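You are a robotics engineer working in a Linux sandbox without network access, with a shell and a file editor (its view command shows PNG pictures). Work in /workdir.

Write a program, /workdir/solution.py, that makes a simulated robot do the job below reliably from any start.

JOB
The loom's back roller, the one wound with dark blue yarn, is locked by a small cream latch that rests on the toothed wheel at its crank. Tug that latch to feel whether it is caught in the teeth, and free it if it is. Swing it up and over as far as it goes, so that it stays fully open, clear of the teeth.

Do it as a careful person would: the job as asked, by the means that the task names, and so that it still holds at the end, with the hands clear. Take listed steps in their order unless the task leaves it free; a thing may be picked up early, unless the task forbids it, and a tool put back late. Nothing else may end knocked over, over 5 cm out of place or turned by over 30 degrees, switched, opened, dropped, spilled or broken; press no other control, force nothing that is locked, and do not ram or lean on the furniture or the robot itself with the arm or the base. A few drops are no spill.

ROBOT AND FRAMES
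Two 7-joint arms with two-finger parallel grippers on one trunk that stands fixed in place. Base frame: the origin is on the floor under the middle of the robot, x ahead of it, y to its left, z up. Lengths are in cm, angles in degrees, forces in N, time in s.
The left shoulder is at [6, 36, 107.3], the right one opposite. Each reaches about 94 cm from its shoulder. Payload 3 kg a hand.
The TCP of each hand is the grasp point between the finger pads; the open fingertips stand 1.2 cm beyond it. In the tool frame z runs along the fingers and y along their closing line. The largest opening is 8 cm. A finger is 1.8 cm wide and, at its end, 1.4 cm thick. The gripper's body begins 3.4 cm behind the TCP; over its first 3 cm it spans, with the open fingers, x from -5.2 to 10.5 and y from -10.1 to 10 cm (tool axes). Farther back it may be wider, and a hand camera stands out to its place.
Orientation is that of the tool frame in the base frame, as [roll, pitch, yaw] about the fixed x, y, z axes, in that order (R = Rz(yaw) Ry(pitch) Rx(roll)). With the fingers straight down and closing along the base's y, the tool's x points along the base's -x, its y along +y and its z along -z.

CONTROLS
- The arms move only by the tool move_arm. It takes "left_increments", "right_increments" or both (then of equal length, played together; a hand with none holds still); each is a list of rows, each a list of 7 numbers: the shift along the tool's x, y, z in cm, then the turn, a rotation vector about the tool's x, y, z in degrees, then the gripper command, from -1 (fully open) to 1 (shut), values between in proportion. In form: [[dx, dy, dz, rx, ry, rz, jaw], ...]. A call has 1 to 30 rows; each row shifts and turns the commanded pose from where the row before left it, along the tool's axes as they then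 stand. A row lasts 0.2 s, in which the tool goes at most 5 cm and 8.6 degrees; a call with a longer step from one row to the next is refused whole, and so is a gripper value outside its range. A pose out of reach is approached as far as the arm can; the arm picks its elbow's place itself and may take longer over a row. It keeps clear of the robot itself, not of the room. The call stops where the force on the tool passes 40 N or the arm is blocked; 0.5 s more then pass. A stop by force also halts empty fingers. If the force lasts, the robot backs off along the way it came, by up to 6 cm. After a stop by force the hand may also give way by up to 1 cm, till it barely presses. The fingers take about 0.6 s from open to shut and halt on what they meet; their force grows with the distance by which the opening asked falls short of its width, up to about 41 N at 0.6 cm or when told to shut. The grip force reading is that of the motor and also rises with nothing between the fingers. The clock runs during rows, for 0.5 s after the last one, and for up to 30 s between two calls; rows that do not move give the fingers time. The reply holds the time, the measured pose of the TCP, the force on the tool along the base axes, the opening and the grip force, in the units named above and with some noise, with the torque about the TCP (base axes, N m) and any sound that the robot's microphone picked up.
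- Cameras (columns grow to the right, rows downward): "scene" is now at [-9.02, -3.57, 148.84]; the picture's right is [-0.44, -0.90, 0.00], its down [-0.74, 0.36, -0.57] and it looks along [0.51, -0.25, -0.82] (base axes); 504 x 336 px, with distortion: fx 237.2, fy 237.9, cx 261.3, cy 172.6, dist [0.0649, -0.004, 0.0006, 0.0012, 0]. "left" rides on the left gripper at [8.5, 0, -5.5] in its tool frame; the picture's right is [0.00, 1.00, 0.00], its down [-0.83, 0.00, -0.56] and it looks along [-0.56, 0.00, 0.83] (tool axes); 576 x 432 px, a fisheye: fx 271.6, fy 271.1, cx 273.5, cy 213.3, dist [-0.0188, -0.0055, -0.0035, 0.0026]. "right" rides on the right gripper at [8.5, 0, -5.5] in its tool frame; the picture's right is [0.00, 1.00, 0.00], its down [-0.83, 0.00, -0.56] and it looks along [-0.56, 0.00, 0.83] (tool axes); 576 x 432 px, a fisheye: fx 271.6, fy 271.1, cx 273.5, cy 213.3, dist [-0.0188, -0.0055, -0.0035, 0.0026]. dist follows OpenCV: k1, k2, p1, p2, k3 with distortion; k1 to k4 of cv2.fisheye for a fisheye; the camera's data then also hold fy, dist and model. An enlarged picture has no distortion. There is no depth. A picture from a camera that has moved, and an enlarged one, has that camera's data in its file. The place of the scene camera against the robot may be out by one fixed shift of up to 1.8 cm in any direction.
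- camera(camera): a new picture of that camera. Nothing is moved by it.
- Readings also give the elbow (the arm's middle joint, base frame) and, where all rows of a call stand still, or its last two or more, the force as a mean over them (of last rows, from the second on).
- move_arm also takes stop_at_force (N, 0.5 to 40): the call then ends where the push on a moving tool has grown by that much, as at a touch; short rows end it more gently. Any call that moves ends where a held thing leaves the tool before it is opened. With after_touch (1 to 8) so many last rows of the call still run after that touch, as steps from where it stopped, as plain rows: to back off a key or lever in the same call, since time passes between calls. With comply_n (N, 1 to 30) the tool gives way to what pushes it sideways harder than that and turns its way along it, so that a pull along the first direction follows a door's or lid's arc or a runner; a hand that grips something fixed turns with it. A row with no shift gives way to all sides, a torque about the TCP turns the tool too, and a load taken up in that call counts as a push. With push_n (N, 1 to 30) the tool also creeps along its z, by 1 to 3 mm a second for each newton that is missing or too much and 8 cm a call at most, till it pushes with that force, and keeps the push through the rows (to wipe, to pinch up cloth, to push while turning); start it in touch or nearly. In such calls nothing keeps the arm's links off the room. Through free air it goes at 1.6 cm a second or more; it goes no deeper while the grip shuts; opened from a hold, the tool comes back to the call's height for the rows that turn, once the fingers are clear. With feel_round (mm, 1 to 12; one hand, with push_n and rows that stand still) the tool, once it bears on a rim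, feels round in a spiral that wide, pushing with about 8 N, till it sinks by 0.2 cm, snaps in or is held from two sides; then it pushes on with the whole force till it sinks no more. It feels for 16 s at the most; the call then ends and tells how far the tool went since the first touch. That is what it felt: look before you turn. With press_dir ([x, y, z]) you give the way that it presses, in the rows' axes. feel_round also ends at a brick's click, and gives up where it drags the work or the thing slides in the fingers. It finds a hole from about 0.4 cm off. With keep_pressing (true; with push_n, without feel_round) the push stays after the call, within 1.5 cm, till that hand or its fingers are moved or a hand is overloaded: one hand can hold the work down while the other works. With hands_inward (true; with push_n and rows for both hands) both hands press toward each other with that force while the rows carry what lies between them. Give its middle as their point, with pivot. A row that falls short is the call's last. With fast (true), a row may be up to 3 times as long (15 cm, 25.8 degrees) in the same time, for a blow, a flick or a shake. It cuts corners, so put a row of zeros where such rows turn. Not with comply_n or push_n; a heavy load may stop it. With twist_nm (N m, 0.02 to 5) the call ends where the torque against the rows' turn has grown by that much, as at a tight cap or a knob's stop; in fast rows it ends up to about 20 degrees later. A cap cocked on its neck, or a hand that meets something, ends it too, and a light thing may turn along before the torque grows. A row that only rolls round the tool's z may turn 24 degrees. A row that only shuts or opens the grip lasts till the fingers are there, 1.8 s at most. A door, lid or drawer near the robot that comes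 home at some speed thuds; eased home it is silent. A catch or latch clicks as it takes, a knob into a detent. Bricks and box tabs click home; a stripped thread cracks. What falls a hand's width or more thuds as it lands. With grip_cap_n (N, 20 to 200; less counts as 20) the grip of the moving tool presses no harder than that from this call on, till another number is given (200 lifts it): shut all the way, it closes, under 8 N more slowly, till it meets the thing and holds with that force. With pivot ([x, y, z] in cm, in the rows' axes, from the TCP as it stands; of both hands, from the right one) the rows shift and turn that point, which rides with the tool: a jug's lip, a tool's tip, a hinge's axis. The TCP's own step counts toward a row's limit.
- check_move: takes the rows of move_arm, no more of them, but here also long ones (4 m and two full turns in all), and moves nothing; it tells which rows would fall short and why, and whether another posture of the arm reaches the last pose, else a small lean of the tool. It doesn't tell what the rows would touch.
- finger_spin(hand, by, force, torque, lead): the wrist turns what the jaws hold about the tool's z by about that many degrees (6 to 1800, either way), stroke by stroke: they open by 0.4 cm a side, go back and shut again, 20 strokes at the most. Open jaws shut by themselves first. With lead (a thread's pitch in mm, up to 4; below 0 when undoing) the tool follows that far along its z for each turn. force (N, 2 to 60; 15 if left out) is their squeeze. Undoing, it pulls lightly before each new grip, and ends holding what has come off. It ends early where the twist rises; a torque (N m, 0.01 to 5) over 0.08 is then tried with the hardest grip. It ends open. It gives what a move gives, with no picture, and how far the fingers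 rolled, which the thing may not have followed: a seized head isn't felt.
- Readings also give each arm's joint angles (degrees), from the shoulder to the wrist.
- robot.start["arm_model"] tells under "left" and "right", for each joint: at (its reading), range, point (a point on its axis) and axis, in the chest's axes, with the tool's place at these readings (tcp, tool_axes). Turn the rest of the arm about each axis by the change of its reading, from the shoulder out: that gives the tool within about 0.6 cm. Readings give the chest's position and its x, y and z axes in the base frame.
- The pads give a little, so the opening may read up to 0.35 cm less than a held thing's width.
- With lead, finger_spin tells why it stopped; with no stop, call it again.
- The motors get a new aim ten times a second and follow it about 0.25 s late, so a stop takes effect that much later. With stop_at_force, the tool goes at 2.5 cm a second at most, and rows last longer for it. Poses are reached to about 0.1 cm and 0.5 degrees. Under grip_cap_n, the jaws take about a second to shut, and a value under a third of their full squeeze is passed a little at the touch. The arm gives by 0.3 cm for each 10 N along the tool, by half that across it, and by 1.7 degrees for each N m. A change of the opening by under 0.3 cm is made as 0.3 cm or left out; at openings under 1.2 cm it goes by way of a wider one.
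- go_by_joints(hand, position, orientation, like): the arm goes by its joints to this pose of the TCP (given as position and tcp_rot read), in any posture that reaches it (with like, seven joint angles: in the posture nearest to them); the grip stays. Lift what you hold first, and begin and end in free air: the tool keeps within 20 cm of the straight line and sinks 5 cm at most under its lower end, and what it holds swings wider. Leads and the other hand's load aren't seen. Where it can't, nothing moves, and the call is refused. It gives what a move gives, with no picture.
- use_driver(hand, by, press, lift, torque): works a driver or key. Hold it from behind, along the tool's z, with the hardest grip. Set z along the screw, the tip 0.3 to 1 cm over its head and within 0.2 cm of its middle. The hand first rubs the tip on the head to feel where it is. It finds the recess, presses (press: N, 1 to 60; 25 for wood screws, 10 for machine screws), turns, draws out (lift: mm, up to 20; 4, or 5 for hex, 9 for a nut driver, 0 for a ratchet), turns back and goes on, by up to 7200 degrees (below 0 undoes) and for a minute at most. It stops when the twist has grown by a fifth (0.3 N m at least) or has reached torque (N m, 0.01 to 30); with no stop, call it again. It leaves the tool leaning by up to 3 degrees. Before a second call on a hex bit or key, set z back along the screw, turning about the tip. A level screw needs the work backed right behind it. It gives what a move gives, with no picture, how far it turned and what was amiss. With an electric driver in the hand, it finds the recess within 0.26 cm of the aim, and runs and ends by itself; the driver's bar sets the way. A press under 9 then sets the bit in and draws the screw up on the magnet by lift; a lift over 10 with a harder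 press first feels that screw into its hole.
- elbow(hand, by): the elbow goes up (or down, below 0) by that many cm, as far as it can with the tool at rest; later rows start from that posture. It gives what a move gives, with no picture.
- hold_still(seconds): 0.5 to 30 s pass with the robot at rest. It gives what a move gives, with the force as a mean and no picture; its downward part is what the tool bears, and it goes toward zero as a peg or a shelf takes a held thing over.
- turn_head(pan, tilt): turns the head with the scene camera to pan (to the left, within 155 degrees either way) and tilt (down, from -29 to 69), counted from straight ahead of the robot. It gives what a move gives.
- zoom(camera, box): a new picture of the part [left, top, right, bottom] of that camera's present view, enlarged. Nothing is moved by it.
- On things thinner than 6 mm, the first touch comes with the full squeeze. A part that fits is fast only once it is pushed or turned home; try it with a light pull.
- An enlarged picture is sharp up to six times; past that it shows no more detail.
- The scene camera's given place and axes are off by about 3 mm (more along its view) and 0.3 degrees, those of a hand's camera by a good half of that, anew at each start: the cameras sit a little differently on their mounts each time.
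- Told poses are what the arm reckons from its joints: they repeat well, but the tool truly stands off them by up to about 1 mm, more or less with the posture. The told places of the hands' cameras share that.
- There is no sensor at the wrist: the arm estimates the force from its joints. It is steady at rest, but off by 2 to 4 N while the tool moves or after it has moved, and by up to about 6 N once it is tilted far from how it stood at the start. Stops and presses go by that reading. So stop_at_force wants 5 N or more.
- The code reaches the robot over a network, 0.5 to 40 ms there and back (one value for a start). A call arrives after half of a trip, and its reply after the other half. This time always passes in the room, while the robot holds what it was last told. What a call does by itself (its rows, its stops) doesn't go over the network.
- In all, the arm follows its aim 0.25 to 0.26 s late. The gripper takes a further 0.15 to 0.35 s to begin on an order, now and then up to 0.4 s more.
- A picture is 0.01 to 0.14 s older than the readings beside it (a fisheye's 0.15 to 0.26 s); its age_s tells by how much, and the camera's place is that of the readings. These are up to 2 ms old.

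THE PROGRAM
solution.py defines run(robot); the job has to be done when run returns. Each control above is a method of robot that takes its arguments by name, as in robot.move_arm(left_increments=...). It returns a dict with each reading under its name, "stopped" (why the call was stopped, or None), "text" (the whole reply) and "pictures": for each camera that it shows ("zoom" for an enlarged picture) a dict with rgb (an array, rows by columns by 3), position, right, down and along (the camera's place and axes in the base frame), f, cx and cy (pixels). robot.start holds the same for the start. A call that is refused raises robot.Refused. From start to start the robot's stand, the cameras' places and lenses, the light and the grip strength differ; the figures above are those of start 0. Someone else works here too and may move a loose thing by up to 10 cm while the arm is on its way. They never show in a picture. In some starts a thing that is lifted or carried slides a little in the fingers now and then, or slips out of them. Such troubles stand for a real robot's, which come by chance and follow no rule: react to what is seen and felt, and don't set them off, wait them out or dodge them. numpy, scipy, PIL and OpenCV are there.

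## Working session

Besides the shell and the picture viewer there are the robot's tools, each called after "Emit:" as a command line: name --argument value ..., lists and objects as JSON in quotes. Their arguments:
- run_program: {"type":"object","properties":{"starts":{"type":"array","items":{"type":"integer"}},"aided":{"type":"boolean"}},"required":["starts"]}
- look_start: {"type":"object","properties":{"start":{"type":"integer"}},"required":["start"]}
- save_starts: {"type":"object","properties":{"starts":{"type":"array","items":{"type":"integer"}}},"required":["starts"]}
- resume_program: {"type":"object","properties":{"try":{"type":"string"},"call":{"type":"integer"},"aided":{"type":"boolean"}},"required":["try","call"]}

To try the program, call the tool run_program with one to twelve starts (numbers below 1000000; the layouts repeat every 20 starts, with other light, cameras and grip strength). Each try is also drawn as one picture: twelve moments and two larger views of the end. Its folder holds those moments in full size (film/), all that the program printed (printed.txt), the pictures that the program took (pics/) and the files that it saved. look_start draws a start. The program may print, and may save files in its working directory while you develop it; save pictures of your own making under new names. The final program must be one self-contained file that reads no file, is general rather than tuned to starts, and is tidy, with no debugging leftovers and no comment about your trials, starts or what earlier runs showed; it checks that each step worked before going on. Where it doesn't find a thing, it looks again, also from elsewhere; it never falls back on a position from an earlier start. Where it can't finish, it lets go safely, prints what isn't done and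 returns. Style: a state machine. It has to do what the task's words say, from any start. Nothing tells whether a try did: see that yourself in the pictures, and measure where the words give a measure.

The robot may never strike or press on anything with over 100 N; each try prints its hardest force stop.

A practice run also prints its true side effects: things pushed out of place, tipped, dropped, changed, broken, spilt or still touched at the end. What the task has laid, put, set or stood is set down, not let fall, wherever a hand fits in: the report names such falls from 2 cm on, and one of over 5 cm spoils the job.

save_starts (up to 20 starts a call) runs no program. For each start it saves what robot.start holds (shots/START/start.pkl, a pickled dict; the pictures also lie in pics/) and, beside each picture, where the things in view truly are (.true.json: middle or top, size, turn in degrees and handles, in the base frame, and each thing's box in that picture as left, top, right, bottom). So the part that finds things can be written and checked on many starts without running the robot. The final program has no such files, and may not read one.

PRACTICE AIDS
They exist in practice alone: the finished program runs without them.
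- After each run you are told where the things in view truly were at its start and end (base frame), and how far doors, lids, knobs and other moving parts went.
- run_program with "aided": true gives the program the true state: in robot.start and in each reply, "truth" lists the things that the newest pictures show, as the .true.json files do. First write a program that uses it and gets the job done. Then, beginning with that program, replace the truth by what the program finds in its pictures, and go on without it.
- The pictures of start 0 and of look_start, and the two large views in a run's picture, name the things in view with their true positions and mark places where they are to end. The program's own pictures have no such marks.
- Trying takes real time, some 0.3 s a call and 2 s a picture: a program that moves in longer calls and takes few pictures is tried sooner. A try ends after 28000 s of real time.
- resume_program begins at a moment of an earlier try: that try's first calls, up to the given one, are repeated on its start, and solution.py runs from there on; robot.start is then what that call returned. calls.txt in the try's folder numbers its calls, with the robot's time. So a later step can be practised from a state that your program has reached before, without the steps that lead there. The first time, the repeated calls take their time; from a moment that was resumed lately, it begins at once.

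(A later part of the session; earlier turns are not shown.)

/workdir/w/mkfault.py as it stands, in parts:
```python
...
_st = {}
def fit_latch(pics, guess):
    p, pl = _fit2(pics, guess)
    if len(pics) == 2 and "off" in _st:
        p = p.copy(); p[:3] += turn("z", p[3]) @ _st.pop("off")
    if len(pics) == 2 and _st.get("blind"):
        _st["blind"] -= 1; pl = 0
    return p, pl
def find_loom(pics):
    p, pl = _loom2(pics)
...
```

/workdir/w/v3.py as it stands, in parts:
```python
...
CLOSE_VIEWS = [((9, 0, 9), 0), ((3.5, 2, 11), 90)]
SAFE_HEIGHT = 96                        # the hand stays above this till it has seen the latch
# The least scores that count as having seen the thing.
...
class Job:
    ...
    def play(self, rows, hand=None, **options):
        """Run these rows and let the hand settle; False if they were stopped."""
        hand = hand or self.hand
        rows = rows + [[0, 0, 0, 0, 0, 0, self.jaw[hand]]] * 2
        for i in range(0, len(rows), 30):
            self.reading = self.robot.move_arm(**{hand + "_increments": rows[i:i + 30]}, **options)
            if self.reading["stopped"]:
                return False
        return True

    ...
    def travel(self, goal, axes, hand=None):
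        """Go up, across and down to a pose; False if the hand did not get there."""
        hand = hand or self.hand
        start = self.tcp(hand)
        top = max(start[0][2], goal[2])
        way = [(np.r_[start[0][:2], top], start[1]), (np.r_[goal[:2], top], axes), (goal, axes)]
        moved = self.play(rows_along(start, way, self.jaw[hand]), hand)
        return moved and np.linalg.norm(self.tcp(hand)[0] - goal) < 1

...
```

Emit:
run_program --starts '[1000,1001,1002,1003,1004,1005,1011,1016,1006,1007,1008,1009]'

```text
start 1000: the program ran to its end; ended at 73 s after 48 calls; force stops 0; side effects: none; picture: runs/019_start1000/film.png
truly, at the start (base frame, cm): warp beam pawl middle [70.4, -6.2, 80.2], turned to -0.0 degrees (shut 0.0, open 100.0); cone of yarn middle [72.5, 41.4, 80.5], turned -65.0 degrees; warp beam crank middle [93.0, -32.9, 77.5], turned to -0.0 degrees (shut 0.0, open 360.0); cone of yarn middle [61.9, 50.6, 80.5], turned -65.0 degrees
truly, at the end (base frame, cm): warp beam pawl middle [73.1, -3.4, 79.7], turned to 100.0 degrees (shut 0.0, open 100.0); cone of yarn middle [72.5, 41.4, 80.5], turned -65.0 degrees; cone of yarn middle [61.9, 50.6, 80.5], turned -65.0 degrees; reel of cord middle [54.8, 61.9, 77.0], turned 135.0 degrees
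truly, parts that move: warp beam pawl turns from 0 (shut) to 100 (open) degrees: -0 at the start, -0 to 100 on the way, 100 at the end; warp beam crank turns from 0 (shut) to 360 (open) degrees: -0 at the start, -0 to -0 on the way, -0 at the end
FAULT {'off': [0, 0, -0.7]}
The latch stands at 1 degrees.
Tug: the latch gave 7 of 9 degrees at 4 N, so it is not caught.
The latch stands at 99 degrees.
Done: the latch stays fully open, with the hands clear.

start 1001: the program ran to its end; ended at 72 s after 49 calls; force stops 0; side effects: none; picture: runs/019_start1001/film.png
truly, at the start (base frame, cm): warp beam pawl middle [63.3, 0.9, 80.2], turned to -0.0 degrees (shut 0.0, open 100.0); cone of yarn middle [65.4, 48.4, 80.5], turned -65.0 degrees; warp beam crank middle [85.9, -25.8, 77.5], turned to -0.0 degrees (shut 0.0, open 360.0); cone of yarn middle [54.8, 57.6, 80.5], turned -65.0 degrees; warp bundle middle [85.0, 5.7, 74.4]; warp bundle middle [86.7, 3.5, 74.0]
truly, at the end (base frame, cm): warp beam pawl middle [66.0, 3.6, 79.7], turned to 100.0 degrees (shut 0.0, open 100.0); cone of yarn middle [65.4, 48.4, 80.5], turned -65.0 degrees; cone of yarn middle [54.8, 57.6, 80.5], turned -65.0 degrees; warp beam crank middle [85.9, -25.8, 77.5], turned to -0.0 degrees (shut 0.0, open 360.0)
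truly, parts that move: warp beam pawl turns from 0 (shut) to 100 (open) degrees: -0 at the start, -0 to 100 on the way, 100 at the end; warp beam crank turns from 0 (shut) to 360 (open) degrees: -0 at the start, -0 to -0 on the way, -0 at the end
FAULT {'off': [0, 0, 0.7]}
The latch stands at 0 degrees.
Tug: the latch gave 9 of 9 degrees at 2 N, so it is not caught.
The latch stands at 99 degrees.
Done: the latch stays fully open, with the hands clear.

start 1002: the program ran to its end; ended at 69 s after 47 calls; force stops 0; side effects: none; picture: runs/019_start1002/film.png
truly, at the start (base frame, cm): warp beam pawl middle [66.8, -2.6, 80.2], turned to -0.0 degrees (shut 0.0, open 100.0); cone of yarn middle [68.9, 44.9, 80.5], turned -65.0 degrees; cone of yarn middle [58.3, 54.1, 80.5], turned -65.0 degrees
truly, at the end (base frame, cm): warp beam pawl middle [69.5, 0.1, 79.7], turned to 100.0 degrees (shut 0.0, open 100.0); cone of yarn middle [68.9, 44.9, 80.5], turned -65.0 degrees; cone of yarn middle [58.3, 54.1, 80.5], turned -65.0 degrees; warp beam crank middle [89.4, -29.3, 77.5], turned to -0.0 degrees (shut 0.0, open 360.0); reel of cord middle [51.3, 65.4, 77.0], turned 135.0 degrees
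truly, parts that move: warp beam pawl turns from 0 (shut) to 100 (open) degrees: -0 at the start, -0 to 100 on the way, 100 at the end; warp beam crank turns from 0 (shut) to 360 (open) degrees: -0 at the start, -0 to -0 on the way, -0 at the end
FAULT {'off': [0.7, 0, 0]}
The latch stands at 0 degrees.
Tug: the latch gave 6 of 9 degrees at 2 N, so it is not caught.
The latch stands at 100 degrees.
Done: the latch stays fully open, with the hands clear.

start 1003: the program ran to its end; ended at 71 s after 48 calls; force stops 0; side effects: none; picture: runs/019_start1003/film.png
truly, at the start (base frame, cm): warp beam pawl middle [70.4, -6.2, 80.2], turned to -0.0 degrees (shut 0.0, open 100.0); cone of yarn middle [72.5, 41.4, 80.5], turned -65.0 degrees; cone of yarn middle [61.9, 50.6, 80.5], turned -65.0 degrees; warp beam crank middle [93.0, -32.9, 77.5], turned to -0.0 degrees (shut 0.0, open 360.0); reel of cord middle [54.8, 61.9, 77.0], turned 135.0 degrees
truly, at the end (base frame, cm): warp beam pawl middle [73.1, -3.4, 79.7], turned to 100.0 degrees (shut 0.0, open 100.0); cone of yarn middle [72.5, 41.4, 80.5], turned -65.0 degrees; cone of yarn middle [61.9, 50.6, 80.5], turned -65.0 degrees; reel of cord middle [54.8, 61.9, 77.0], turned 135.0 degrees
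truly, parts that move: warp beam pawl turns from 0 (shut) to 100 (open) degrees: -0 at the start, -0 to 100 on the way, 100 at the end; warp beam crank turns from 0 (shut) to 360 (open) degrees: -0 at the start, -0 to -0 on the way, -0 at the end
FAULT {'off': [-0.7, 0, 0]}
The latch stands at 0 degrees.
Tug: the latch gave 7 of 9 degrees at 3 N, so it is not caught.
The latch stands at 99 degrees.
Done: the latch stays fully open, with the hands clear.

start 1004: the program ran to its end; ended at 69 s after 47 calls; force stops 0; side effects: none; picture: runs/019_start1004/film.png
truly, at the start (base frame, cm): warp beam pawl middle [63.3, 0.9, 80.2], turned to -0.0 degrees (shut 0.0, open 100.0); cone of yarn middle [65.4, 48.4, 80.5], turned -65.0 degrees; cone of yarn middle [54.8, 57.6, 80.5], turned -65.0 degrees; warp beam crank middle [85.9, -25.8, 77.5], turned to -0.0 degrees (shut 0.0, open 360.0)
truly, at the end (base frame, cm): warp beam pawl middle [66.0, 3.6, 79.7], turned to 100.0 degrees (shut 0.0, open 100.0); cone of yarn middle [65.4, 48.4, 80.5], turned -65.0 degrees; cone of yarn middle [54.8, 57.6, 80.5], turned -65.0 degrees; warp beam crank middle [85.9, -25.8, 77.5], turned to -0.0 degrees (shut 0.0, open 360.0)
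truly, parts that move: warp beam pawl turns from 0 (shut) to 100 (open) degrees: -0 at the start, -0 to 100 on the way, 100 at the end; warp beam crank turns from 0 (shut) to 360 (open) degrees: -0 at the start, -0 to -0 on the way, -0 at the end
FAULT {'off': [0, 0.6, 0]}
The latch stands at 3 degrees.
Tug: the latch gave 7 of 9 degrees at 2 N, so it is not caught.
The latch stands at 98 degrees.
Done: the latch stays fully open, with the hands clear.

start 1005: the program ran to its end; ended at 73 s after 48 calls; force stops 0; side effects: none; picture: runs/019_start1005/film.png
truly, at the start (base frame, cm): warp beam pawl middle [66.8, -2.6, 80.2], turned to -0.0 degrees (shut 0.0, open 100.0); warp beam crank middle [89.4, -29.3, 77.5], turned to -0.0 degrees (shut 0.0, open 360.0); cone of yarn middle [68.9, 44.9, 80.5], turned -65.0 degrees
truly, at the end (base frame, cm): warp beam pawl middle [69.5, 0.1, 79.7], turned to 100.0 degrees (shut 0.0, open 100.0); cone of yarn middle [68.9, 44.9, 80.5], turned -65.0 degrees; cone of yarn middle [58.3, 54.1, 80.5], turned -65.0 degrees; warp beam crank middle [89.4, -29.3, 77.5], turned to -0.0 degrees (shut 0.0, open 360.0); reel of cord middle [51.3, 65.4, 77.0], turned 135.0 degrees
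truly, parts that move: warp beam pawl turns from 0 (shut) to 100 (open) degrees: -0 at the start, -0 to 100 on the way, 100 at the end; warp beam crank turns from 0 (shut) to 360 (open) degrees: -0 at the start, -0 to -0 on the way, -0 at the end
FAULT {'off': [0, -0.7, 0]}
The latch stands at 0 degrees.
Tug: the latch gave 6 of 9 degrees at 2 N, so it is not caught.
The latch stands at 100 degrees.
Done: the latch stays fully open, with the hands clear.

start 1011: the program ran to its end; ended at 73 s after 49 calls; force stops 0; side effects: none; picture: runs/019_start1011/film.png
truly, at the start (base frame, cm): warp beam pawl middle [73.9, -2.6, 80.2], turned to -0.0 degrees (shut 0.0, open 100.0); cone of yarn middle [76.0, 44.9, 80.5], turned -65.0 degrees; cone of yarn middle [65.4, 54.1, 80.5], turned -65.0 degrees; reel of cord middle [58.3, 65.4, 77.0], turned 135.0 degrees
truly, at the end (base frame, cm): warp beam pawl middle [76.6, 0.1, 79.7], turned to 100.0 degrees (shut 0.0, open 100.0); cone of yarn middle [76.0, 44.9, 80.5], turned -65.0 degrees; cone of yarn middle [65.4, 54.1, 80.5], turned -65.0 degrees; reel of cord middle [58.3, 65.4, 77.0], turned 135.0 degrees
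truly, parts that move: warp beam pawl turns from 0 (shut) to 100 (open) degrees: -0 at the start, -0 to 100 on the way, 100 at the end; warp beam crank turns from 0 (shut) to 360 (open) degrees: -0 at the start, -0 to -0 on the way, -0 at the end
FAULT {'lean': 15}
The latch stands at 1 degrees.
Tug: the latch gave 7 of 9 degrees at 2 N, so it is not caught.
The latch stands at 99 degrees.
Done: the latch stays fully open, with the hands clear.

start 1016: the program ran to its end; ended at 63 s after 41 calls; force stops 0; side effects: none; picture: runs/019_start1016/film.png
truly, at the start (base frame, cm): warp beam pawl middle [73.9, -2.6, 80.2], turned to -0.0 degrees (shut 0.0, open 100.0); cone of yarn middle [76.0, 44.9, 80.5], turned -65.0 degrees; cone of yarn middle [65.4, 54.1, 80.5], turned -65.0 degrees
truly, at the end (base frame, cm): warp beam pawl middle [76.6, 0.1, 79.7], turned to 100.0 degrees (shut 0.0, open 100.0); cone of yarn middle [76.0, 44.9, 80.5], turned -65.0 degrees; cone of yarn middle [65.4, 54.1, 80.5], turned -65.0 degrees; reel of cord middle [58.3, 65.4, 77.0], turned 135.0 degrees
truly, parts that move: warp beam pawl turns from 0 (shut) to 100 (open) degrees: -0 at the start, -0 to 100 on the way, 100 at the end; warp beam crank turns from 0 (shut) to 360 (open) degrees: -0 at the start, -0 to -0 on the way, -0 at the end
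FAULT {'drop': 72}
The latch stands at -0 degrees.
Tug: the latch gave 7 of 9 degrees at 2 N, so it is not caught.
dropped at 81
The latch stands at 99 degrees.
Done: the latch stays fully open, with the hands clear.

start 1006: the program ran to its end; ended at 60 s after 39 calls; force stops 0; side effects: none; picture: runs/019_start1006/film.png
truly, at the start (base frame, cm): warp beam pawl middle [70.4, -6.2, 80.2], turned to -0.0 degrees (shut 0.0, open 100.0); cone of yarn middle [72.5, 41.4, 80.5], turned -65.0 degrees; cone of yarn middle [61.9, 50.6, 80.5], turned -65.0 degrees; warp beam crank middle [93.0, -32.9, 77.5], turned to -0.0 degrees (shut 0.0, open 360.0); warp bundle middle [92.1, -1.4, 74.4]
truly, at the end (base frame, cm): warp beam pawl middle [73.1, -3.4, 79.7], turned to 100.0 degrees (shut 0.0, open 100.0); cone of yarn middle [72.5, 41.4, 80.5], turned -65.0 degrees; cone of yarn middle [61.9, 50.6, 80.5], turned -65.0 degrees; reel of cord middle [54.8, 61.9, 77.0], turned 135.0 degrees
truly, parts that move: warp beam pawl turns from 0 (shut) to 100 (open) degrees: -0 at the start, -0 to 100 on the way, 100 at the end; warp beam crank turns from 0 (shut) to 360 (open) degrees: -0 at the start, -0 to -0 on the way, -0 at the end
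FAULT {'drop': 48}
The latch stands at -1 degrees.
Tug: the latch gave 7 of 9 degrees at 5 N, so it is not caught.
dropped at 55
The latch stands at 100 degrees.
Done: the latch stays fully open, with the hands clear.

start 1007: the program ran to its end; ended at 101 s after 66 calls; force stops 0; side effects: none; picture: runs/019_start1007/film.png
truly, at the start (base frame, cm): warp beam pawl middle [63.3, 0.9, 80.2], turned to -0.0 degrees (shut 0.0, open 100.0); cone of yarn middle [65.4, 48.4, 80.5], turned -65.0 degrees; cone of yarn middle [54.8, 57.6, 80.5], turned -65.0 degrees; warp beam crank middle [85.9, -25.8, 77.5], turned to -0.0 degrees (shut 0.0, open 360.0)
truly, at the end (base frame, cm): warp beam pawl middle [66.0, 3.6, 79.7], turned to 100.0 degrees (shut 0.0, open 100.0); cone of yarn middle [65.4, 48.4, 80.5], turned -65.0 degrees; cone of yarn middle [54.8, 57.6, 80.5], turned -65.0 degrees; warp beam crank middle [85.9, -25.8, 77.5], turned to -0.0 degrees (shut 0.0, open 360.0)
truly, parts that move: warp beam pawl turns from 0 (shut) to 100 (open) degrees: -0 at the start, -0 to 100 on the way, 100 at the end; warp beam crank turns from 0 (shut) to 360 (open) degrees: -0 at the start, -0 to -0 on the way, -0 at the end
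FAULT {'drop': 25}
The latch stands at -1 degrees.
Tug: the latch gave 7 of 9 degrees at 3 N, so it is not caught.
dropped at 31
The latch stands at -1 degrees.
Tug: the latch gave 7 of 9 degrees at 5 N, so it is not caught.
The latch stands at 99 degrees.
Done: the latch stays fully open, with the hands clear.

start 1008: the program ran to its end; ended at 79 s after 54 calls; force stops 0; side effects: none; picture: runs/019_start1008/film.png
truly, at the start (base frame, cm): warp beam pawl middle [66.8, -2.6, 80.2], turned to -0.0 degrees (shut 0.0, open 100.0); cone of yarn middle [68.9, 44.9, 80.5], turned -65.0 degrees; cone of yarn middle [58.3, 54.1, 80.5], turned -65.0 degrees; warp beam crank middle [89.4, -29.3, 77.5], turned to -0.0 degrees (shut 0.0, open 360.0)
truly, at the end (base frame, cm): warp beam pawl middle [69.5, 0.1, 79.7], turned to 100.0 degrees (shut 0.0, open 100.0); cone of yarn middle [68.9, 44.9, 80.5], turned -65.0 degrees; cone of yarn middle [58.3, 54.1, 80.5], turned -65.0 degrees; warp beam crank middle [89.4, -29.3, 77.5], turned to -0.0 degrees (shut 0.0, open 360.0); reel of cord middle [51.3, 65.4, 77.0], turned 135.0 degrees
truly, parts that move: warp beam pawl turns from 0 (shut) to 100 (open) degrees: -0 at the start, -0 to 100 on the way, 100 at the end; warp beam crank turns from 0 (shut) to 360 (open) degrees: -0 at the start, -0 to -0 on the way, -0 at the end
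FAULT {'caught': 1}
The latch stands at 0 degrees.
Tug: the latch gave 8 of 9 degrees at 2 N, so it is not caught.
The latch has come free of the teeth.
The latch stands at 99 degrees.
Done: the latch stays fully open, with the hands clear.

start 1009: the program ran to its end; ended at 92 s after 64 calls; force stops 0; side effects: none; picture: runs/019_start1009/film.png
truly, at the start (base frame, cm): warp beam pawl middle [70.4, -6.2, 80.2], turned to -0.0 degrees (shut 0.0, open 100.0); cone of yarn middle [72.5, 41.4, 80.5], turned -65.0 degrees; warp beam crank middle [93.0, -32.9, 77.5], turned to -0.0 degrees (shut 0.0, open 360.0); cone of yarn middle [61.9, 50.6, 80.5], turned -65.0 degrees; warp bundle middle [92.1, -1.4, 74.4]
truly, at the end (base frame, cm): warp beam pawl middle [73.1, -3.4, 79.7], turned to 100.0 degrees (shut 0.0, open 100.0); warp bundle middle [92.1, -1.4, 74.4]; warp bundle middle [93.8, -3.6, 74.0]; warp bundle middle [95.7, -5.5, 73.1]; warp bundle middle [95.6, -9.6, 71.4]; warp bundle middle [97.9, -11.7, 71.2]
truly, parts that move: warp beam pawl turns from 0 (shut) to 100 (open) degrees: -0 at the start, -0 to 100 on the way, 100 at the end; warp beam crank turns from 0 (shut) to 360 (open) degrees: -0 at the start, -0 to -0 on the way, -0 at the end
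FAULT {'stuck': 1}
The latch stands at 1 degrees.
Tug: the latch gave 9 of 9 degrees at 2 N, so it is not caught.
Not done: the latch is caught in the teeth and does not come free.
```

```bash
cd /workdir && cp w/v3.py solution.py && python w/stat.py 019 2>&1 | sed 's/loom.*err/err/'
```

```text
start1000 0 err [-0.07  0.18  0.22] [(0.5, 0.493), (99.5, 0.539)] tug lag/res [2.7 4. ] end 101.1 maxlag 9.3 maxF 16 lean 0 stops []
start1001 1 err [-0.12  0.12  0.08] [(0.0, 0.425), (99.0, 0.477)] tug lag/res [0.3 1.6] end 104.9 maxlag 6.9 maxF 15 lean 0 stops []
start1002 2 err [-0.12  0.19  0.01] [(0.1, 0.447), (99.6, 0.485)] tug lag/res [1.7 2.3] end 99.7 maxlag 5.6 maxF 17 lean 0 stops []
start1003 0 err [-0.08  0.05  0.17] [(0.1, 0.397), (99.5, 0.449)] tug lag/res [2.4 2.7] end 101.9 maxlag 8.2 maxF 30 lean 0 stops []
start1004 1 err [-0.02  0.37  0.02] [(2.8, 0.29), (97.6, 0.34)] tug lag/res [2.4 1.6] end 100.2 maxlag 6.9 maxF 12 lean 0 stops []
start1005 2 err [-0.23  0.27 -0.32] [(0.3, 0.416), (99.8, 0.43)] tug lag/res [3.  2.2] end 103.2 maxlag 7.9 maxF 12 lean 0 stops []
start1006 0 err [-0.22  0.21 -0.23] [(-0.6, 0.402), (99.6, 0.364)] tug lag/res [2.1 4.6] end 54.8 maxlag 2.1 maxF 10 lean 0 stops []
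start1007 1 err [-0.14  0.17 -0.29] [(-0.6, 0.484), (-0.8, 0.484), (98.8, 0.481)] tug lag/res [1.9 3.4] end 101.9 maxlag 7.8 maxF 13 lean 0 stops []
start1008 2 err [-0.12  0.19 -0.03] [(0.1, 0.435), (99.3, 0.456)] tug lag/res [0.6 2.1] end 105.5 maxlag 7.2 maxF 16 lean 0 stops []
start1009 0 err [0.05 0.24 0.13] [(1.0, 0.314)] tug lag/res [0.2 1.9] end 110.9 maxlag 17.7 maxF 28 lean 0 stops []
start1011 3 err [-0.06  0.18  0.  ] [(0.9, 0.393), (99.3, 0.391)] tug lag/res [2.1 2.2] end 105.4 maxlag 7.2 maxF 15 lean 15 stops []
start1016 3 err [-0.21  0.21 -0.04] [(-0.1, 0.426), (98.9, 0.471)] tug lag/res [2.9 2.5] end 80.7 maxlag 2.9 maxF 10 lean 0 stops []
```

```bash
cd /workdir && grep -E "^\('(pull|jaw)" runs/019_start1009/log.txt | sed "s/'//g" | cut -c1-130 | tail -32; grep -E "^\('call" runs/019_start1009/log.txt | sed "s/'//g; s/, J.*F,/ F/" | cut -c1-130 | tail -4
```

```text
(pull, 3.0, swung 92.6 lag 0.4 res 1.6, [0.01, 0.07], 1.5, [1.6, -3.0, 2.5], None, 0)
(pull, 3.0, swung 95.3 lag 0.7 res 2.5, [0.02, 0.08], 1.5, [1.2, -2.2, 3.6], None, 0)
(pull, 3.0, swung 97.8 lag 1.2 res 2.3, [0.01, 0.1], 1.5, [1.5, -2.5, 3.3], None, 0)
(pull, 3.0, swung 99.7 lag 2.3 res 3.4, [0.02, 0.08], 1.5, [0.8, -0.6, 4.8], None, 0)
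(pull, 3.0, swung 102.7 lag 2.3 res 3.5, [0.01, 0.11], 1.5, [-0.2, -1.9, 4.2], None, 0)
(pull, 3.0, swung 102.7 lag 5.3 res 7.5, [0.01, 0.07], 1.5, [-3.9, -1.8, 7.5], None, 0)
(pull, -3.3, swung 102.7 lag 2.0 res 5.0, [0.01, 0.07], 1.5, [-2.6, -2.6, 4.9], None, 0)
(jaw, 1.0, [0.39, 4.47, 159.08], 1.5, [-1.8, -3.0, 3.6], 24.7)
(pull, -5.0, swung 102.5 lag -2.8 res -1.6, [0.01, 0.06], 1.5, [2.6, -3.6, -1.0], None, 0)
(pull, 3.0, swung 102.7 lag -0.0 res 2.7, [0.01, 0.07], 1.5, [-1.5, -0.6, 3.3], None, 0)
(pull, 3.0, swung 102.8 lag 2.9 res 5.8, [0.01, 0.07], 1.5, [-2.2, -1.7, 6.2], None, 0)
(pull, 3.0, swung 102.8 lag 5.9 res 10.6, [0.01, 0.07], 1.5, [-7.7, 0.7, 10.5], None, 0)
(pull, 3.0, swung 102.9 lag 8.8 res 13.6, [0.01, 0.06], 1.5, [-8.4, -0.2, 13.3], None, 0)
(pull, -11.8, swung 102.6 lag -2.7 res -2.1, [0.01, 0.06], 1.5, [3.6, -2.2, -0.9], None, 0)
(pull, 3.0, swung 102.9 lag -0.0 res 1.7, [0.01, 0.06], 1.5, [-0.8, -0.8, 2.4], None, 0)
(pull, 3.0, swung 102.9 lag 3.0 res 4.9, [0.01, 0.06], 1.5, [-1.5, -1.8, 5.4], None, 0)
(pull, 3.0, swung 103.1 lag 5.8 res 9.9, [0.0, 0.06], 1.5, [-7.4, 0.6, 9.8], None, 0)
(pull, 3.0, swung 103.1 lag 8.8 res 13.3, [0.0, 0.06], 1.5, [-9.0, 1.8, 13.3], None, 0)
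(pull, 3.0, swung 104.1 lag 10.8 res 14.9, [-0.01, 0.06], 1.5, [-8.7, 1.1, 14.9], None, 0)
(pull, 3.0, swung 107.3 lag 10.6 res 15.6, [-0.01, 0.04], 1.5, [-7.6, 2.1, 16.0], None, 0)
(pull, 3.0, swung 110.5 lag 10.5 res 15.2, [-0.01, 0.07], 1.5, [-7.9, 3.1, 15.7], None, 0)
(pull, 3.0, swung 110.6 lag 13.3 res 17.8, [-0.01, 0.07], 1.5, [-6.6, 2.8, 18.5], None, 0)
(pull, -16.3, swung 109.4 lag -1.8 res -2.6, [0.01, 0.02], 1.5, [3.9, -1.7, -1.4], None, 0)
(pull, 3.0, swung 109.7 lag 0.9 res 1.0, [0.01, 0.03], 1.5, [1.3, -0.9, 2.0], None, 0)
(pull, 3.0, swung 110.6 lag 3.0 res 4.4, [0.02, 0.03], 1.5, [-0.1, 0.4, 5.4], None, 0)
(pull, 3.0, swung 110.7 lag 5.9 res 6.8, [0.02, 0.02], 1.5, [-1.6, 0.9, 7.7], None, 0)
(pull, 3.0, swung 110.7 lag 8.9 res 13.2, [0.01, 0.03], 1.5, [-8.5, 3.9, 13.7], None, 0)
(pull, 3.0, swung 110.7 lag 11.9 res 16.6, [0.01, 0.03], 1.5, [-10.1, 4.9, 17.1], None, 0)
(pull, 3.0, swung 110.9 lag 14.7 res 20.3, [0.01, 0.03], 1.5, [-12.2, 6.2, 20.7], None, 0)
(pull, 3.0, swung 110.9 lag 17.7 res 24.0, [0.01, 0.03], 1.5, [-11.3, 6.7, 24.7], None, 0)
(pull, -17.7, swung 110.7 lag 0.1 res 0.3, [0.02, 0.03], 1.5, [0.1, 1.2, 1.4], None, 0)
(jaw, 0.2, [0.39, 4.43, 167.16], 3.2, [0.3, 0.3, 1.0], 0.0)
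(call, 61, move_arm, left, [74.34, -1.9, 80.02], [-179.9, -0.1, -134.6] F [0.1, 1.2, 1.4], None)
(call, 62, move_arm, left, [74.34, -1.9, 80.02], [-179.9, -0.1, -134.1] F [0.3, 0.3, 1.0], None)
(call, 63, move_arm, left, [74.32, -1.87, 86.0], [-179.9, -0.1, -134.1] F [0.8, -0.4, -0.8], None)
(call, 64, move_arm, left, [74.25, -1.84, 106.56], [-179.7, -0.1, -134.2] F [1.0, -0.5, 0.3], None)
```

View /workdir/runs/019_start1009/film.png

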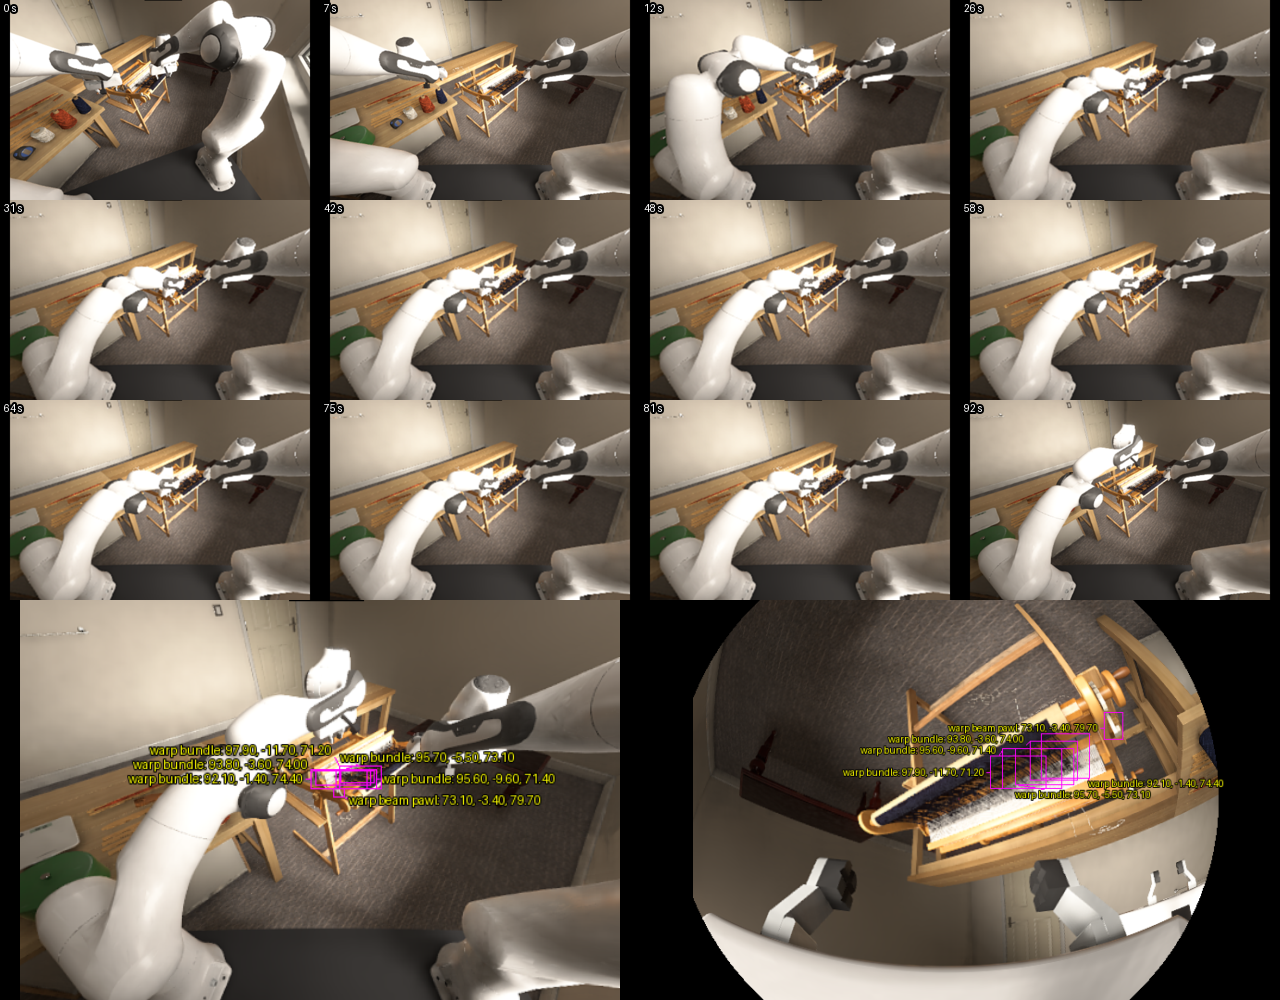

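```bash
cd /workdir && python - <<'EOF'
s=open('w/v3.py').read()
def rep(a,b):
    global s
    assert s.count(a)==1,a
    s=s.replace(a,b)
rep('''        """Run these rows and let the hand settle; False if they were stopped."""''','''        """Run these rows and let the hand settle; False if they were stopped or fell short."""''')
rep('''            if self.reading["stopped"]:
''','''            if self.reading["stopped"] or "out of reach" in self.reading["text"]:
''')
rep('''        top = max(start[0][2], goal[2])
        way = [(np.r_[start[0][:2], top], start[1]), (np.r_[goal[:2], top], axes), (goal, axes)]
''','''        lowest = [-np.inf, -np.inf, min(max(start[0][2], goal[2]), SAFE_HEIGHT)]
        way = [(np.maximum(start[0], lowest), start[1]), (np.maximum(goal, lowest), axes), (goal, axes)]
''')
rep("SAFE_HEIGHT = 96                        # the hand stays above this till it has seen the latch","SAFE_HEIGHT = 96                        # above this, a hand is clear of loom and tables")
open('w/v3.py','w').write(s)
s=open('w/mkfault.py').read()
s=s.replace('''    return p, pl
def find_loom''','''    if len(pics) == 2 and p[4] > 90 and "ang" in _st:
        p = p.copy(); p[4] += _st.pop("ang")
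    return p, pl
def find_loom''')
open('w/mkfault.py','w').write(s)
EOF
python w/mkfault.py w/v3.py "{1031:{'stuck':1},1036:{'ang':-6},1020:{'ang':-12},1056:{'false':[[63,52,76,180,0],[78,47,49,210,0]]},1021:{'false':[[100,82,76,62,0],[70,-40,78,135,0],[85,1,74,131,0]]},1051:{'blind':2},1022:{'off':[1.4,0,0]},1023:{'off':[0,0,-1.3]}}"
```

```text
(no output)
```

Emit:
run_program --starts '[1031,1036,1020,1056,1021,1051,1022,1023]'

```text
start 1031: the program ran to its end; ended at 93 s after 64 calls; force stops 0; side effects: none; picture: runs/020_start1031/film.png
truly, at the start (base frame, cm): warp beam pawl middle [73.9, -2.6, 80.2], turned to -0.0 degrees (shut 0.0, open 100.0); cone of yarn middle [76.0, 44.9, 80.5], turned -65.0 degrees; cone of yarn middle [65.4, 54.1, 80.5], turned -65.0 degrees; reel of cord middle [58.3, 65.4, 77.0], turned 135.0 degrees
truly, at the end (base frame, cm): warp beam pawl middle [76.6, 0.1, 79.7], turned to 100.0 degrees (shut 0.0, open 100.0); cone of yarn middle [76.0, 44.9, 80.5], turned -65.0 degrees; cone of yarn middle [65.4, 54.1, 80.5], turned -65.0 degrees; reel of cord middle [58.3, 65.4, 77.0], turned 135.0 degrees
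truly, parts that move: warp beam pawl turns from 0 (shut) to 100 (open) degrees: -0 at the start, -0 to 100 on the way, 100 at the end; warp beam crank turns from 0 (shut) to 360 (open) degrees: -0 at the start, -0 to -0 on the way, -0 at the end
FAULT {'stuck': 1}
The latch stands at -1 degrees.
Tug: the latch gave 8 of 9 degrees at 3 N, so it is not caught.
Not done: the latch is caught in the teeth and does not come free.

start 1036: the program ran to its end; ended at 96 s after 65 calls; force stops 0; side effects: none; picture: runs/020_start1036/film.png
truly, at the start (base frame, cm): warp beam pawl middle [73.9, -2.6, 80.2], turned to -0.0 degrees (shut 0.0, open 100.0); cone of yarn middle [76.0, 44.9, 80.5], turned -65.0 degrees; cone of yarn middle [65.4, 54.1, 80.5], turned -65.0 degrees
truly, at the end (base frame, cm): warp beam pawl middle [76.6, 0.1, 79.7], turned to 100.0 degrees (shut 0.0, open 100.0); cone of yarn middle [76.0, 44.9, 80.5], turned -65.0 degrees; cone of yarn middle [65.4, 54.1, 80.5], turned -65.0 degrees; reel of cord middle [58.3, 65.4, 77.0], turned 135.0 degrees
truly, parts that move: warp beam pawl turns from 0 (shut) to 100 (open) degrees: -0 at the start, -0 to 100 on the way, 100 at the end; warp beam crank turns from 0 (shut) to 360 (open) degrees: -0 at the start, -0 to -0 on the way, -0 at the end
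FAULT {'ang': -6}
The latch stands at 0 degrees.
Tug: the latch gave 7 of 9 degrees at 2 N, so it is not caught.
The latch stands at 93 degrees.
The latch stands at 100 degrees.
Done: the latch stays fully open, with the hands clear.

start 1020: the program ran to its end; ended at 97 s after 65 calls; force stops 0; side effects: none; picture: runs/020_start1020/film.png
truly, at the start (base frame, cm): warp beam pawl middle [70.4, -6.2, 80.2], turned to -0.0 degrees (shut 0.0, open 100.0); cone of yarn middle [72.5, 41.4, 80.5], turned -65.0 degrees; cone of yarn middle [61.9, 50.6, 80.5], turned -65.0 degrees; reel of cord middle [54.8, 61.9, 77.0], turned 135.0 degrees
truly, at the end (base frame, cm): warp beam pawl middle [73.1, -3.4, 79.7], turned to 100.0 degrees (shut 0.0, open 100.0); cone of yarn middle [72.5, 41.4, 80.5], turned -65.0 degrees; cone of yarn middle [61.9, 50.6, 80.5], turned -65.0 degrees; reel of cord middle [54.8, 61.9, 77.0], turned 135.0 degrees
truly, parts that move: warp beam pawl turns from 0 (shut) to 100 (open) degrees: -0 at the start, -0 to 100 on the way, 100 at the end; warp beam crank turns from 0 (shut) to 360 (open) degrees: -0 at the start, -0 to -0 on the way, -0 at the end
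FAULT {'ang': -12}
The latch stands at -1 degrees.
Tug: the latch gave 5 of 9 degrees at 3 N, so it is not caught.
The latch stands at 86 degrees.
The latch stands at 98 degrees.
Done: the latch stays fully open, with the hands clear.

start 1056: the program ran to its end; ended at 92 s after 68 calls; force stops 0; side effects: none; picture: runs/020_start1056/film.png
truly, at the start (base frame, cm): warp beam pawl middle [73.9, -2.6, 80.2], turned to -0.0 degrees (shut 0.0, open 100.0); cone of yarn middle [76.0, 44.9, 80.5], turned -65.0 degrees; cone of yarn middle [65.4, 54.1, 80.5], turned -65.0 degrees
truly, at the end (base frame, cm): warp beam pawl middle [76.6, 0.1, 79.7], turned to 100.0 degrees (shut 0.0, open 100.0); cone of yarn middle [76.0, 44.9, 80.5], turned -65.0 degrees; cone of yarn middle [65.4, 54.1, 80.5], turned -65.0 degrees; warp beam crank middle [96.5, -29.3, 77.5], turned to -0.0 degrees (shut 0.0, open 360.0); reel of cord middle [58.3, 65.4, 77.0], turned 135.0 degrees
truly, parts that move: warp beam pawl turns from 0 (shut) to 100 (open) degrees: -0 at the start, -0 to 100 on the way, 100 at the end; warp beam crank turns from 0 (shut) to 360 (open) degrees: -0 at the start, -0 to -0 on the way, -0 at the end
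FAULT {'false': [[63, 52, 76, 180, 0], [78, 47, 49, 210, 0]]}
The latch stands at 0 degrees.
Tug: the latch gave 8 of 9 degrees at 5 N, so it is not caught.
The latch stands at 99 degrees.
Done: the latch stays fully open, with the hands clear.

start 1021: the program ran to its end; ended at 46 s after 38 calls; force stops 0; side effects: none; picture: runs/020_start1021/film.png
truly, at the start (base frame, cm): warp beam pawl middle [63.3, 0.9, 80.2], turned to -0.0 degrees (shut 0.0, open 100.0); cone of yarn middle [65.4, 48.4, 80.5], turned -65.0 degrees; warp beam crank middle [85.9, -25.8, 77.5], turned to -0.0 degrees (shut 0.0, open 360.0); cone of yarn middle [54.8, 57.6, 80.5], turned -65.0 degrees; warp bundle middle [85.0, 5.7, 74.4]; warp bundle middle [86.7, 3.5, 74.0]; warp bundle middle [88.6, -2.5, 71.4]; warp bundle middle [90.8, -4.6, 71.2]; warp bundle middle [88.6, 1.6, 73.1]; warp bundle middle [92.9, -6.7, 71.3]; warp bundle middle [94.9, -9.0, 71.4]
truly, at the end (base frame, cm): warp beam pawl middle [63.3, 0.9, 80.2], turned to -0.0 degrees (shut 0.0, open 100.0); cone of yarn middle [65.4, 48.4, 80.5], turned -65.0 degrees; cone of yarn middle [54.8, 57.6, 80.5], turned -65.0 degrees; warp beam crank middle [85.9, -25.8, 77.5], turned to -0.0 degrees (shut 0.0, open 360.0)
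truly, parts that move: warp beam pawl turns from 0 (shut) to 100 (open) degrees: -0 at the start, -0 to -0 on the way, -0 at the end; warp beam crank turns from 0 (shut) to 360 (open) degrees: -0 at the start, -0 to -0 on the way, -0 at the end
FAULT {'false': [[100, 82, 76, 62, 0], [70, -40, 78, 135, 0], [85, 1, 74, 131, 0]]}
Not done: the latch was not found.

start 1051: the program ran to its end; ended at 113 s after 85 calls; force stops 0; side effects: none; picture: runs/020_start1051/film.png
truly, at the start (base frame, cm): warp beam pawl middle [73.9, -2.6, 80.2], turned to -0.0 degrees (shut 0.0, open 100.0); cone of yarn middle [76.0, 44.9, 80.5], turned -65.0 degrees; cone of yarn middle [65.4, 54.1, 80.5], turned -65.0 degrees
truly, at the end (base frame, cm): warp beam pawl middle [76.6, 0.1, 79.7], turned to 100.0 degrees (shut 0.0, open 100.0); cone of yarn middle [76.0, 44.9, 80.5], turned -65.0 degrees; cone of yarn middle [65.4, 54.1, 80.5], turned -65.0 degrees; warp beam crank middle [96.5, -29.3, 77.5], turned to -0.0 degrees (shut 0.0, open 360.0); reel of cord middle [58.3, 65.4, 77.0], turned 135.0 degrees
truly, parts that move: warp beam pawl turns from 0 (shut) to 100 (open) degrees: -0 at the start, -0 to 100 on the way, 100 at the end; warp beam crank turns from 0 (shut) to 360 (open) degrees: -0 at the start, -0 to -0 on the way, -0 at the end
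FAULT {'blind': 2}
The latch stands at -0 degrees.
Tug: the latch gave 8 of 9 degrees at 2 N, so it is not caught.
The latch stands at 99 degrees.
Done: the latch stays fully open, with the hands clear.

start 1022: the program ran to its end; ended at 91 s after 62 calls; force stops 0; side effects: none; picture: runs/020_start1022/film.png
truly, at the start (base frame, cm): warp beam pawl middle [66.8, -2.6, 80.2], turned to -0.0 degrees (shut 0.0, open 100.0); cone of yarn middle [68.9, 44.9, 80.5], turned -65.0 degrees; cone of yarn middle [58.3, 54.1, 80.5], turned -65.0 degrees; warp beam crank middle [89.4, -29.3, 77.5], turned to -0.0 degrees (shut 0.0, open 360.0)
truly, at the end (base frame, cm): warp beam pawl middle [69.5, 0.1, 79.7], turned to 100.0 degrees (shut 0.0, open 100.0); cone of yarn middle [68.9, 44.9, 80.5], turned -65.0 degrees; cone of yarn middle [58.3, 54.1, 80.5], turned -65.0 degrees; warp beam crank middle [89.4, -29.3, 77.5], turned to -0.0 degrees (shut 0.0, open 360.0); reel of cord middle [51.3, 65.4, 77.0], turned 135.0 degrees
truly, parts that move: warp beam pawl turns from 0 (shut) to 100 (open) degrees: -0 at the start, -0 to 100 on the way, 100 at the end; warp beam crank turns from 0 (shut) to 360 (open) degrees: -0 at the start, -0 to -0 on the way, -0 at the end
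FAULT {'off': [1.4, 0, 0]}
The latch stands at -1 degrees.
The latch stands at -1 degrees.
Tug: the latch gave 6 of 9 degrees at 4 N, so it is not caught.
The latch stands at 100 degrees.
Done: the latch stays fully open, with the hands clear.

start 1023: the program ran to its end; ended at 88 s after 61 calls; force stops 0; side effects: none; picture: runs/020_start1023/film.png
truly, at the start (base frame, cm): warp beam pawl middle [70.4, -6.2, 80.2], turned to -0.0 degrees (shut 0.0, open 100.0); cone of yarn middle [72.5, 41.4, 80.5], turned -65.0 degrees; cone of yarn middle [61.9, 50.6, 80.5], turned -65.0 degrees
truly, at the end (base frame, cm): warp beam pawl middle [73.1, -3.4, 79.7], turned to 100.0 degrees (shut 0.0, open 100.0); cone of yarn middle [72.5, 41.4, 80.5], turned -65.0 degrees; cone of yarn middle [61.9, 50.6, 80.5], turned -65.0 degrees; reel of cord middle [54.8, 61.9, 77.0], turned 135.0 degrees
truly, parts that move: warp beam pawl turns from 0 (shut) to 100 (open) degrees: -0 at the start, -0 to 100 on the way, 100 at the end; warp beam crank turns from 0 (shut) to 360 (open) degrees: -0 at the start, -0 to -0 on the way, -0 at the end
FAULT {'off': [0, 0, -1.3]}
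The latch stands at -0 degrees.
The latch stands at -0 degrees.
Tug: the latch gave 6 of 9 degrees at 4 N, so it is not caught.
The latch stands at 100 degrees.
Done: the latch stays fully open, with the hands clear.
```

```bash
cd /workdir && cp w/v3.py solution.py && python w/stat.py 020 2>&1; for s in 1031 1036 1020 1056 1021 1051 1022 1023; do grep -E "^\('call" runs/020_start$s/log.txt | sed "s/'//g" | cut -c1-190 | tail -1; done
```

```text
start1020 0 loom [(1.4, 0.683)] hi [0.442] err [-0.1   0.14 -0.51] [(-0.5, 0.336), (98.3, 0.35), (98.2, 0.343)] tug lag/res [4.2 3.4] end 98.5 maxlag 10.4 maxF 23 lean 0 stops []
runs/020_start1021 no fit [('loom', [65.44, 1.05, 78.99, 135.3, 0.0], 0.792, 1.3), ('loom', [67.19, 1.26, 78.19, 133.91, 0.0], 0.607, 1.4), ('fit1', [65.82, -40.57, 77.5, 140.91, 62.33], 0.016, 1.0), ('loom', [65.37, 2.46, 78.61, 134.18, 0.0], 0.585, 1.3), ('fit1', [85.02, -0.01, 72.58, 133.91, 4.8], 0.136, 0.8), ('loom', [71.31, 2.33, 72.15, 136.56, 0.0], 0.447, 1.4), ('fit1', [70.06, 0.87, 70.05, 145.22, 66.03], 0.005, 0.9)]
start1022 2 loom [(0.5, 0.799)] hi [0.463] err [ 0.06 -0.09 -0.09] [(-0.7, 0.417), (-0.5, 0.42), (99.6, 0.413)] tug lag/res [2.7 3.7] end 103.1 maxlag 10.2 maxF 15 lean 0 stops [21]
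start1023 0 loom [(1.6, 0.815)] hi [0.552] err [-0.16  0.24  0.1 ] [(-0.1, 0.466), (-0.2, 0.461), (100.0, 0.411)] tug lag/res [3.1 3.8] end 102.3 maxlag 7.4 maxF 11 lean 0 stops [21]
start1031 3 loom [(1.5, 0.723)] hi [0.403] err [ 0.01 -0.15 -0.05] [(-0.8, 0.357)] tug lag/res [0.7 3.2] end 109.3 maxlag 17.6 maxF 30 lean 0 stops []
start1036 3 loom [(0.6, 0.59)] hi [0.54] err [-0.01  0.12 -0.07] [(0.5, 0.464), (99.3, 0.484), (99.5, 0.455)] tug lag/res [1.6 2.2] end 100.5 maxlag 8.6 maxF 20 lean 0 stops []
start1051 3 loom [(1.6, 0.836), (1.4, 0.815), (1.1, 0.826)] hi [0.531, 0.555, 0.539] err [-0.01  0.03  0.04] [(-0.1, 0.423), (-0.3, 0.479), (-0.1, 0.459), (99.0, 0.475)] tug lag/res [1.9 2. ] end 105.3 maxlag 6.6 maxF 15 lean 0 stops []
start1056 3 loom [(1.0, 0.785), (0.9, 0.762), (0.6, 0.79)] hi [0.074, 0.004, 0.39] err [ 0.03  0.03 -0.03] [(0.3, 0.427), (98.8, 0.415)] tug lag/res [1.  5.2] end 100.9 maxlag 8.7 maxF 15 lean 0 stops []
(call, 64, move_arm, left, [58.0, 34.04, 107.95], [-179.6, 25.0, -179.8], J, [18.0, -15.3, -16.0, 142.3, -9.9, 27.7, 9.5], E, [6.01, 38.41, 139.9], F, [0.3, 0.9, -1.6], None)
(call, 65, move_arm, left, [57.99, 33.99, 108.0], [179.9, 25.1, 179.9], J, [19.6, -15.6, -17.6, 142.4, -11.7, 27.8, 10.8], E, [6.0, 38.71, 139.89], F, [2.0, -0.1, -0.1], None)
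(call, 65, move_arm, left, [58.01, 34.03, 108.01], [180.0, 25.2, -179.9], J, [19.8, -15.5, -17.7, 142.4, -11.6, 27.6, 10.8], E, [6.0, 38.69, 139.89], F, [1.6, -0.9, 0.0], None)
(call, 68, move_arm, left, [58.0, 34.0, 108.01], [179.9, 24.9, -179.9], J, [22.3, -15.7, -20.2, 142.1, -13.2, 28.3, 12.0], E, [6.1, 39.09, 139.81], F, [0.0, -0.4, -1.1], None)
(call, 38, move_arm, left, [58.01, 33.92, 108.07], [179.7, 24.9, 179.8], J, [11.3, -15.0, -9.0, 142.2, -7.4, 27.8, 7.8], E, [5.9, 37.28, 139.89], F, [-1.3, 0.4, -0.2], None)
(call, 85, move_arm, left, [57.96, 33.95, 108.04], [179.8, 24.7, 179.9], J, [46.1, -20.2, -43.7, 141.0, -28.5, 31.5, 22.7], E, [6.39, 43.8, 139.0], F, [0.7, -1.2, -1.2], None)
(call, 62, move_arm, left, [58.01, 34.07, 108.05], [-180.0, 25.1, 180.0], J, [19.1, -15.5, -17.1, 142.3, -11.1, 27.8, 10.2], E, [6.0, 38.6, 139.89], F, [-1.0, -1.2, -1.5], None)
(call, 61, move_arm, left, [57.94, 33.99, 108.0], [-179.9, 25.2, -179.8], J, [19.9, -15.7, -17.8, 142.5, -11.7, 27.6, 11.0], E, [5.89, 38.7, 139.78], F, [-0.6, 0.7, 0.5], None)
```

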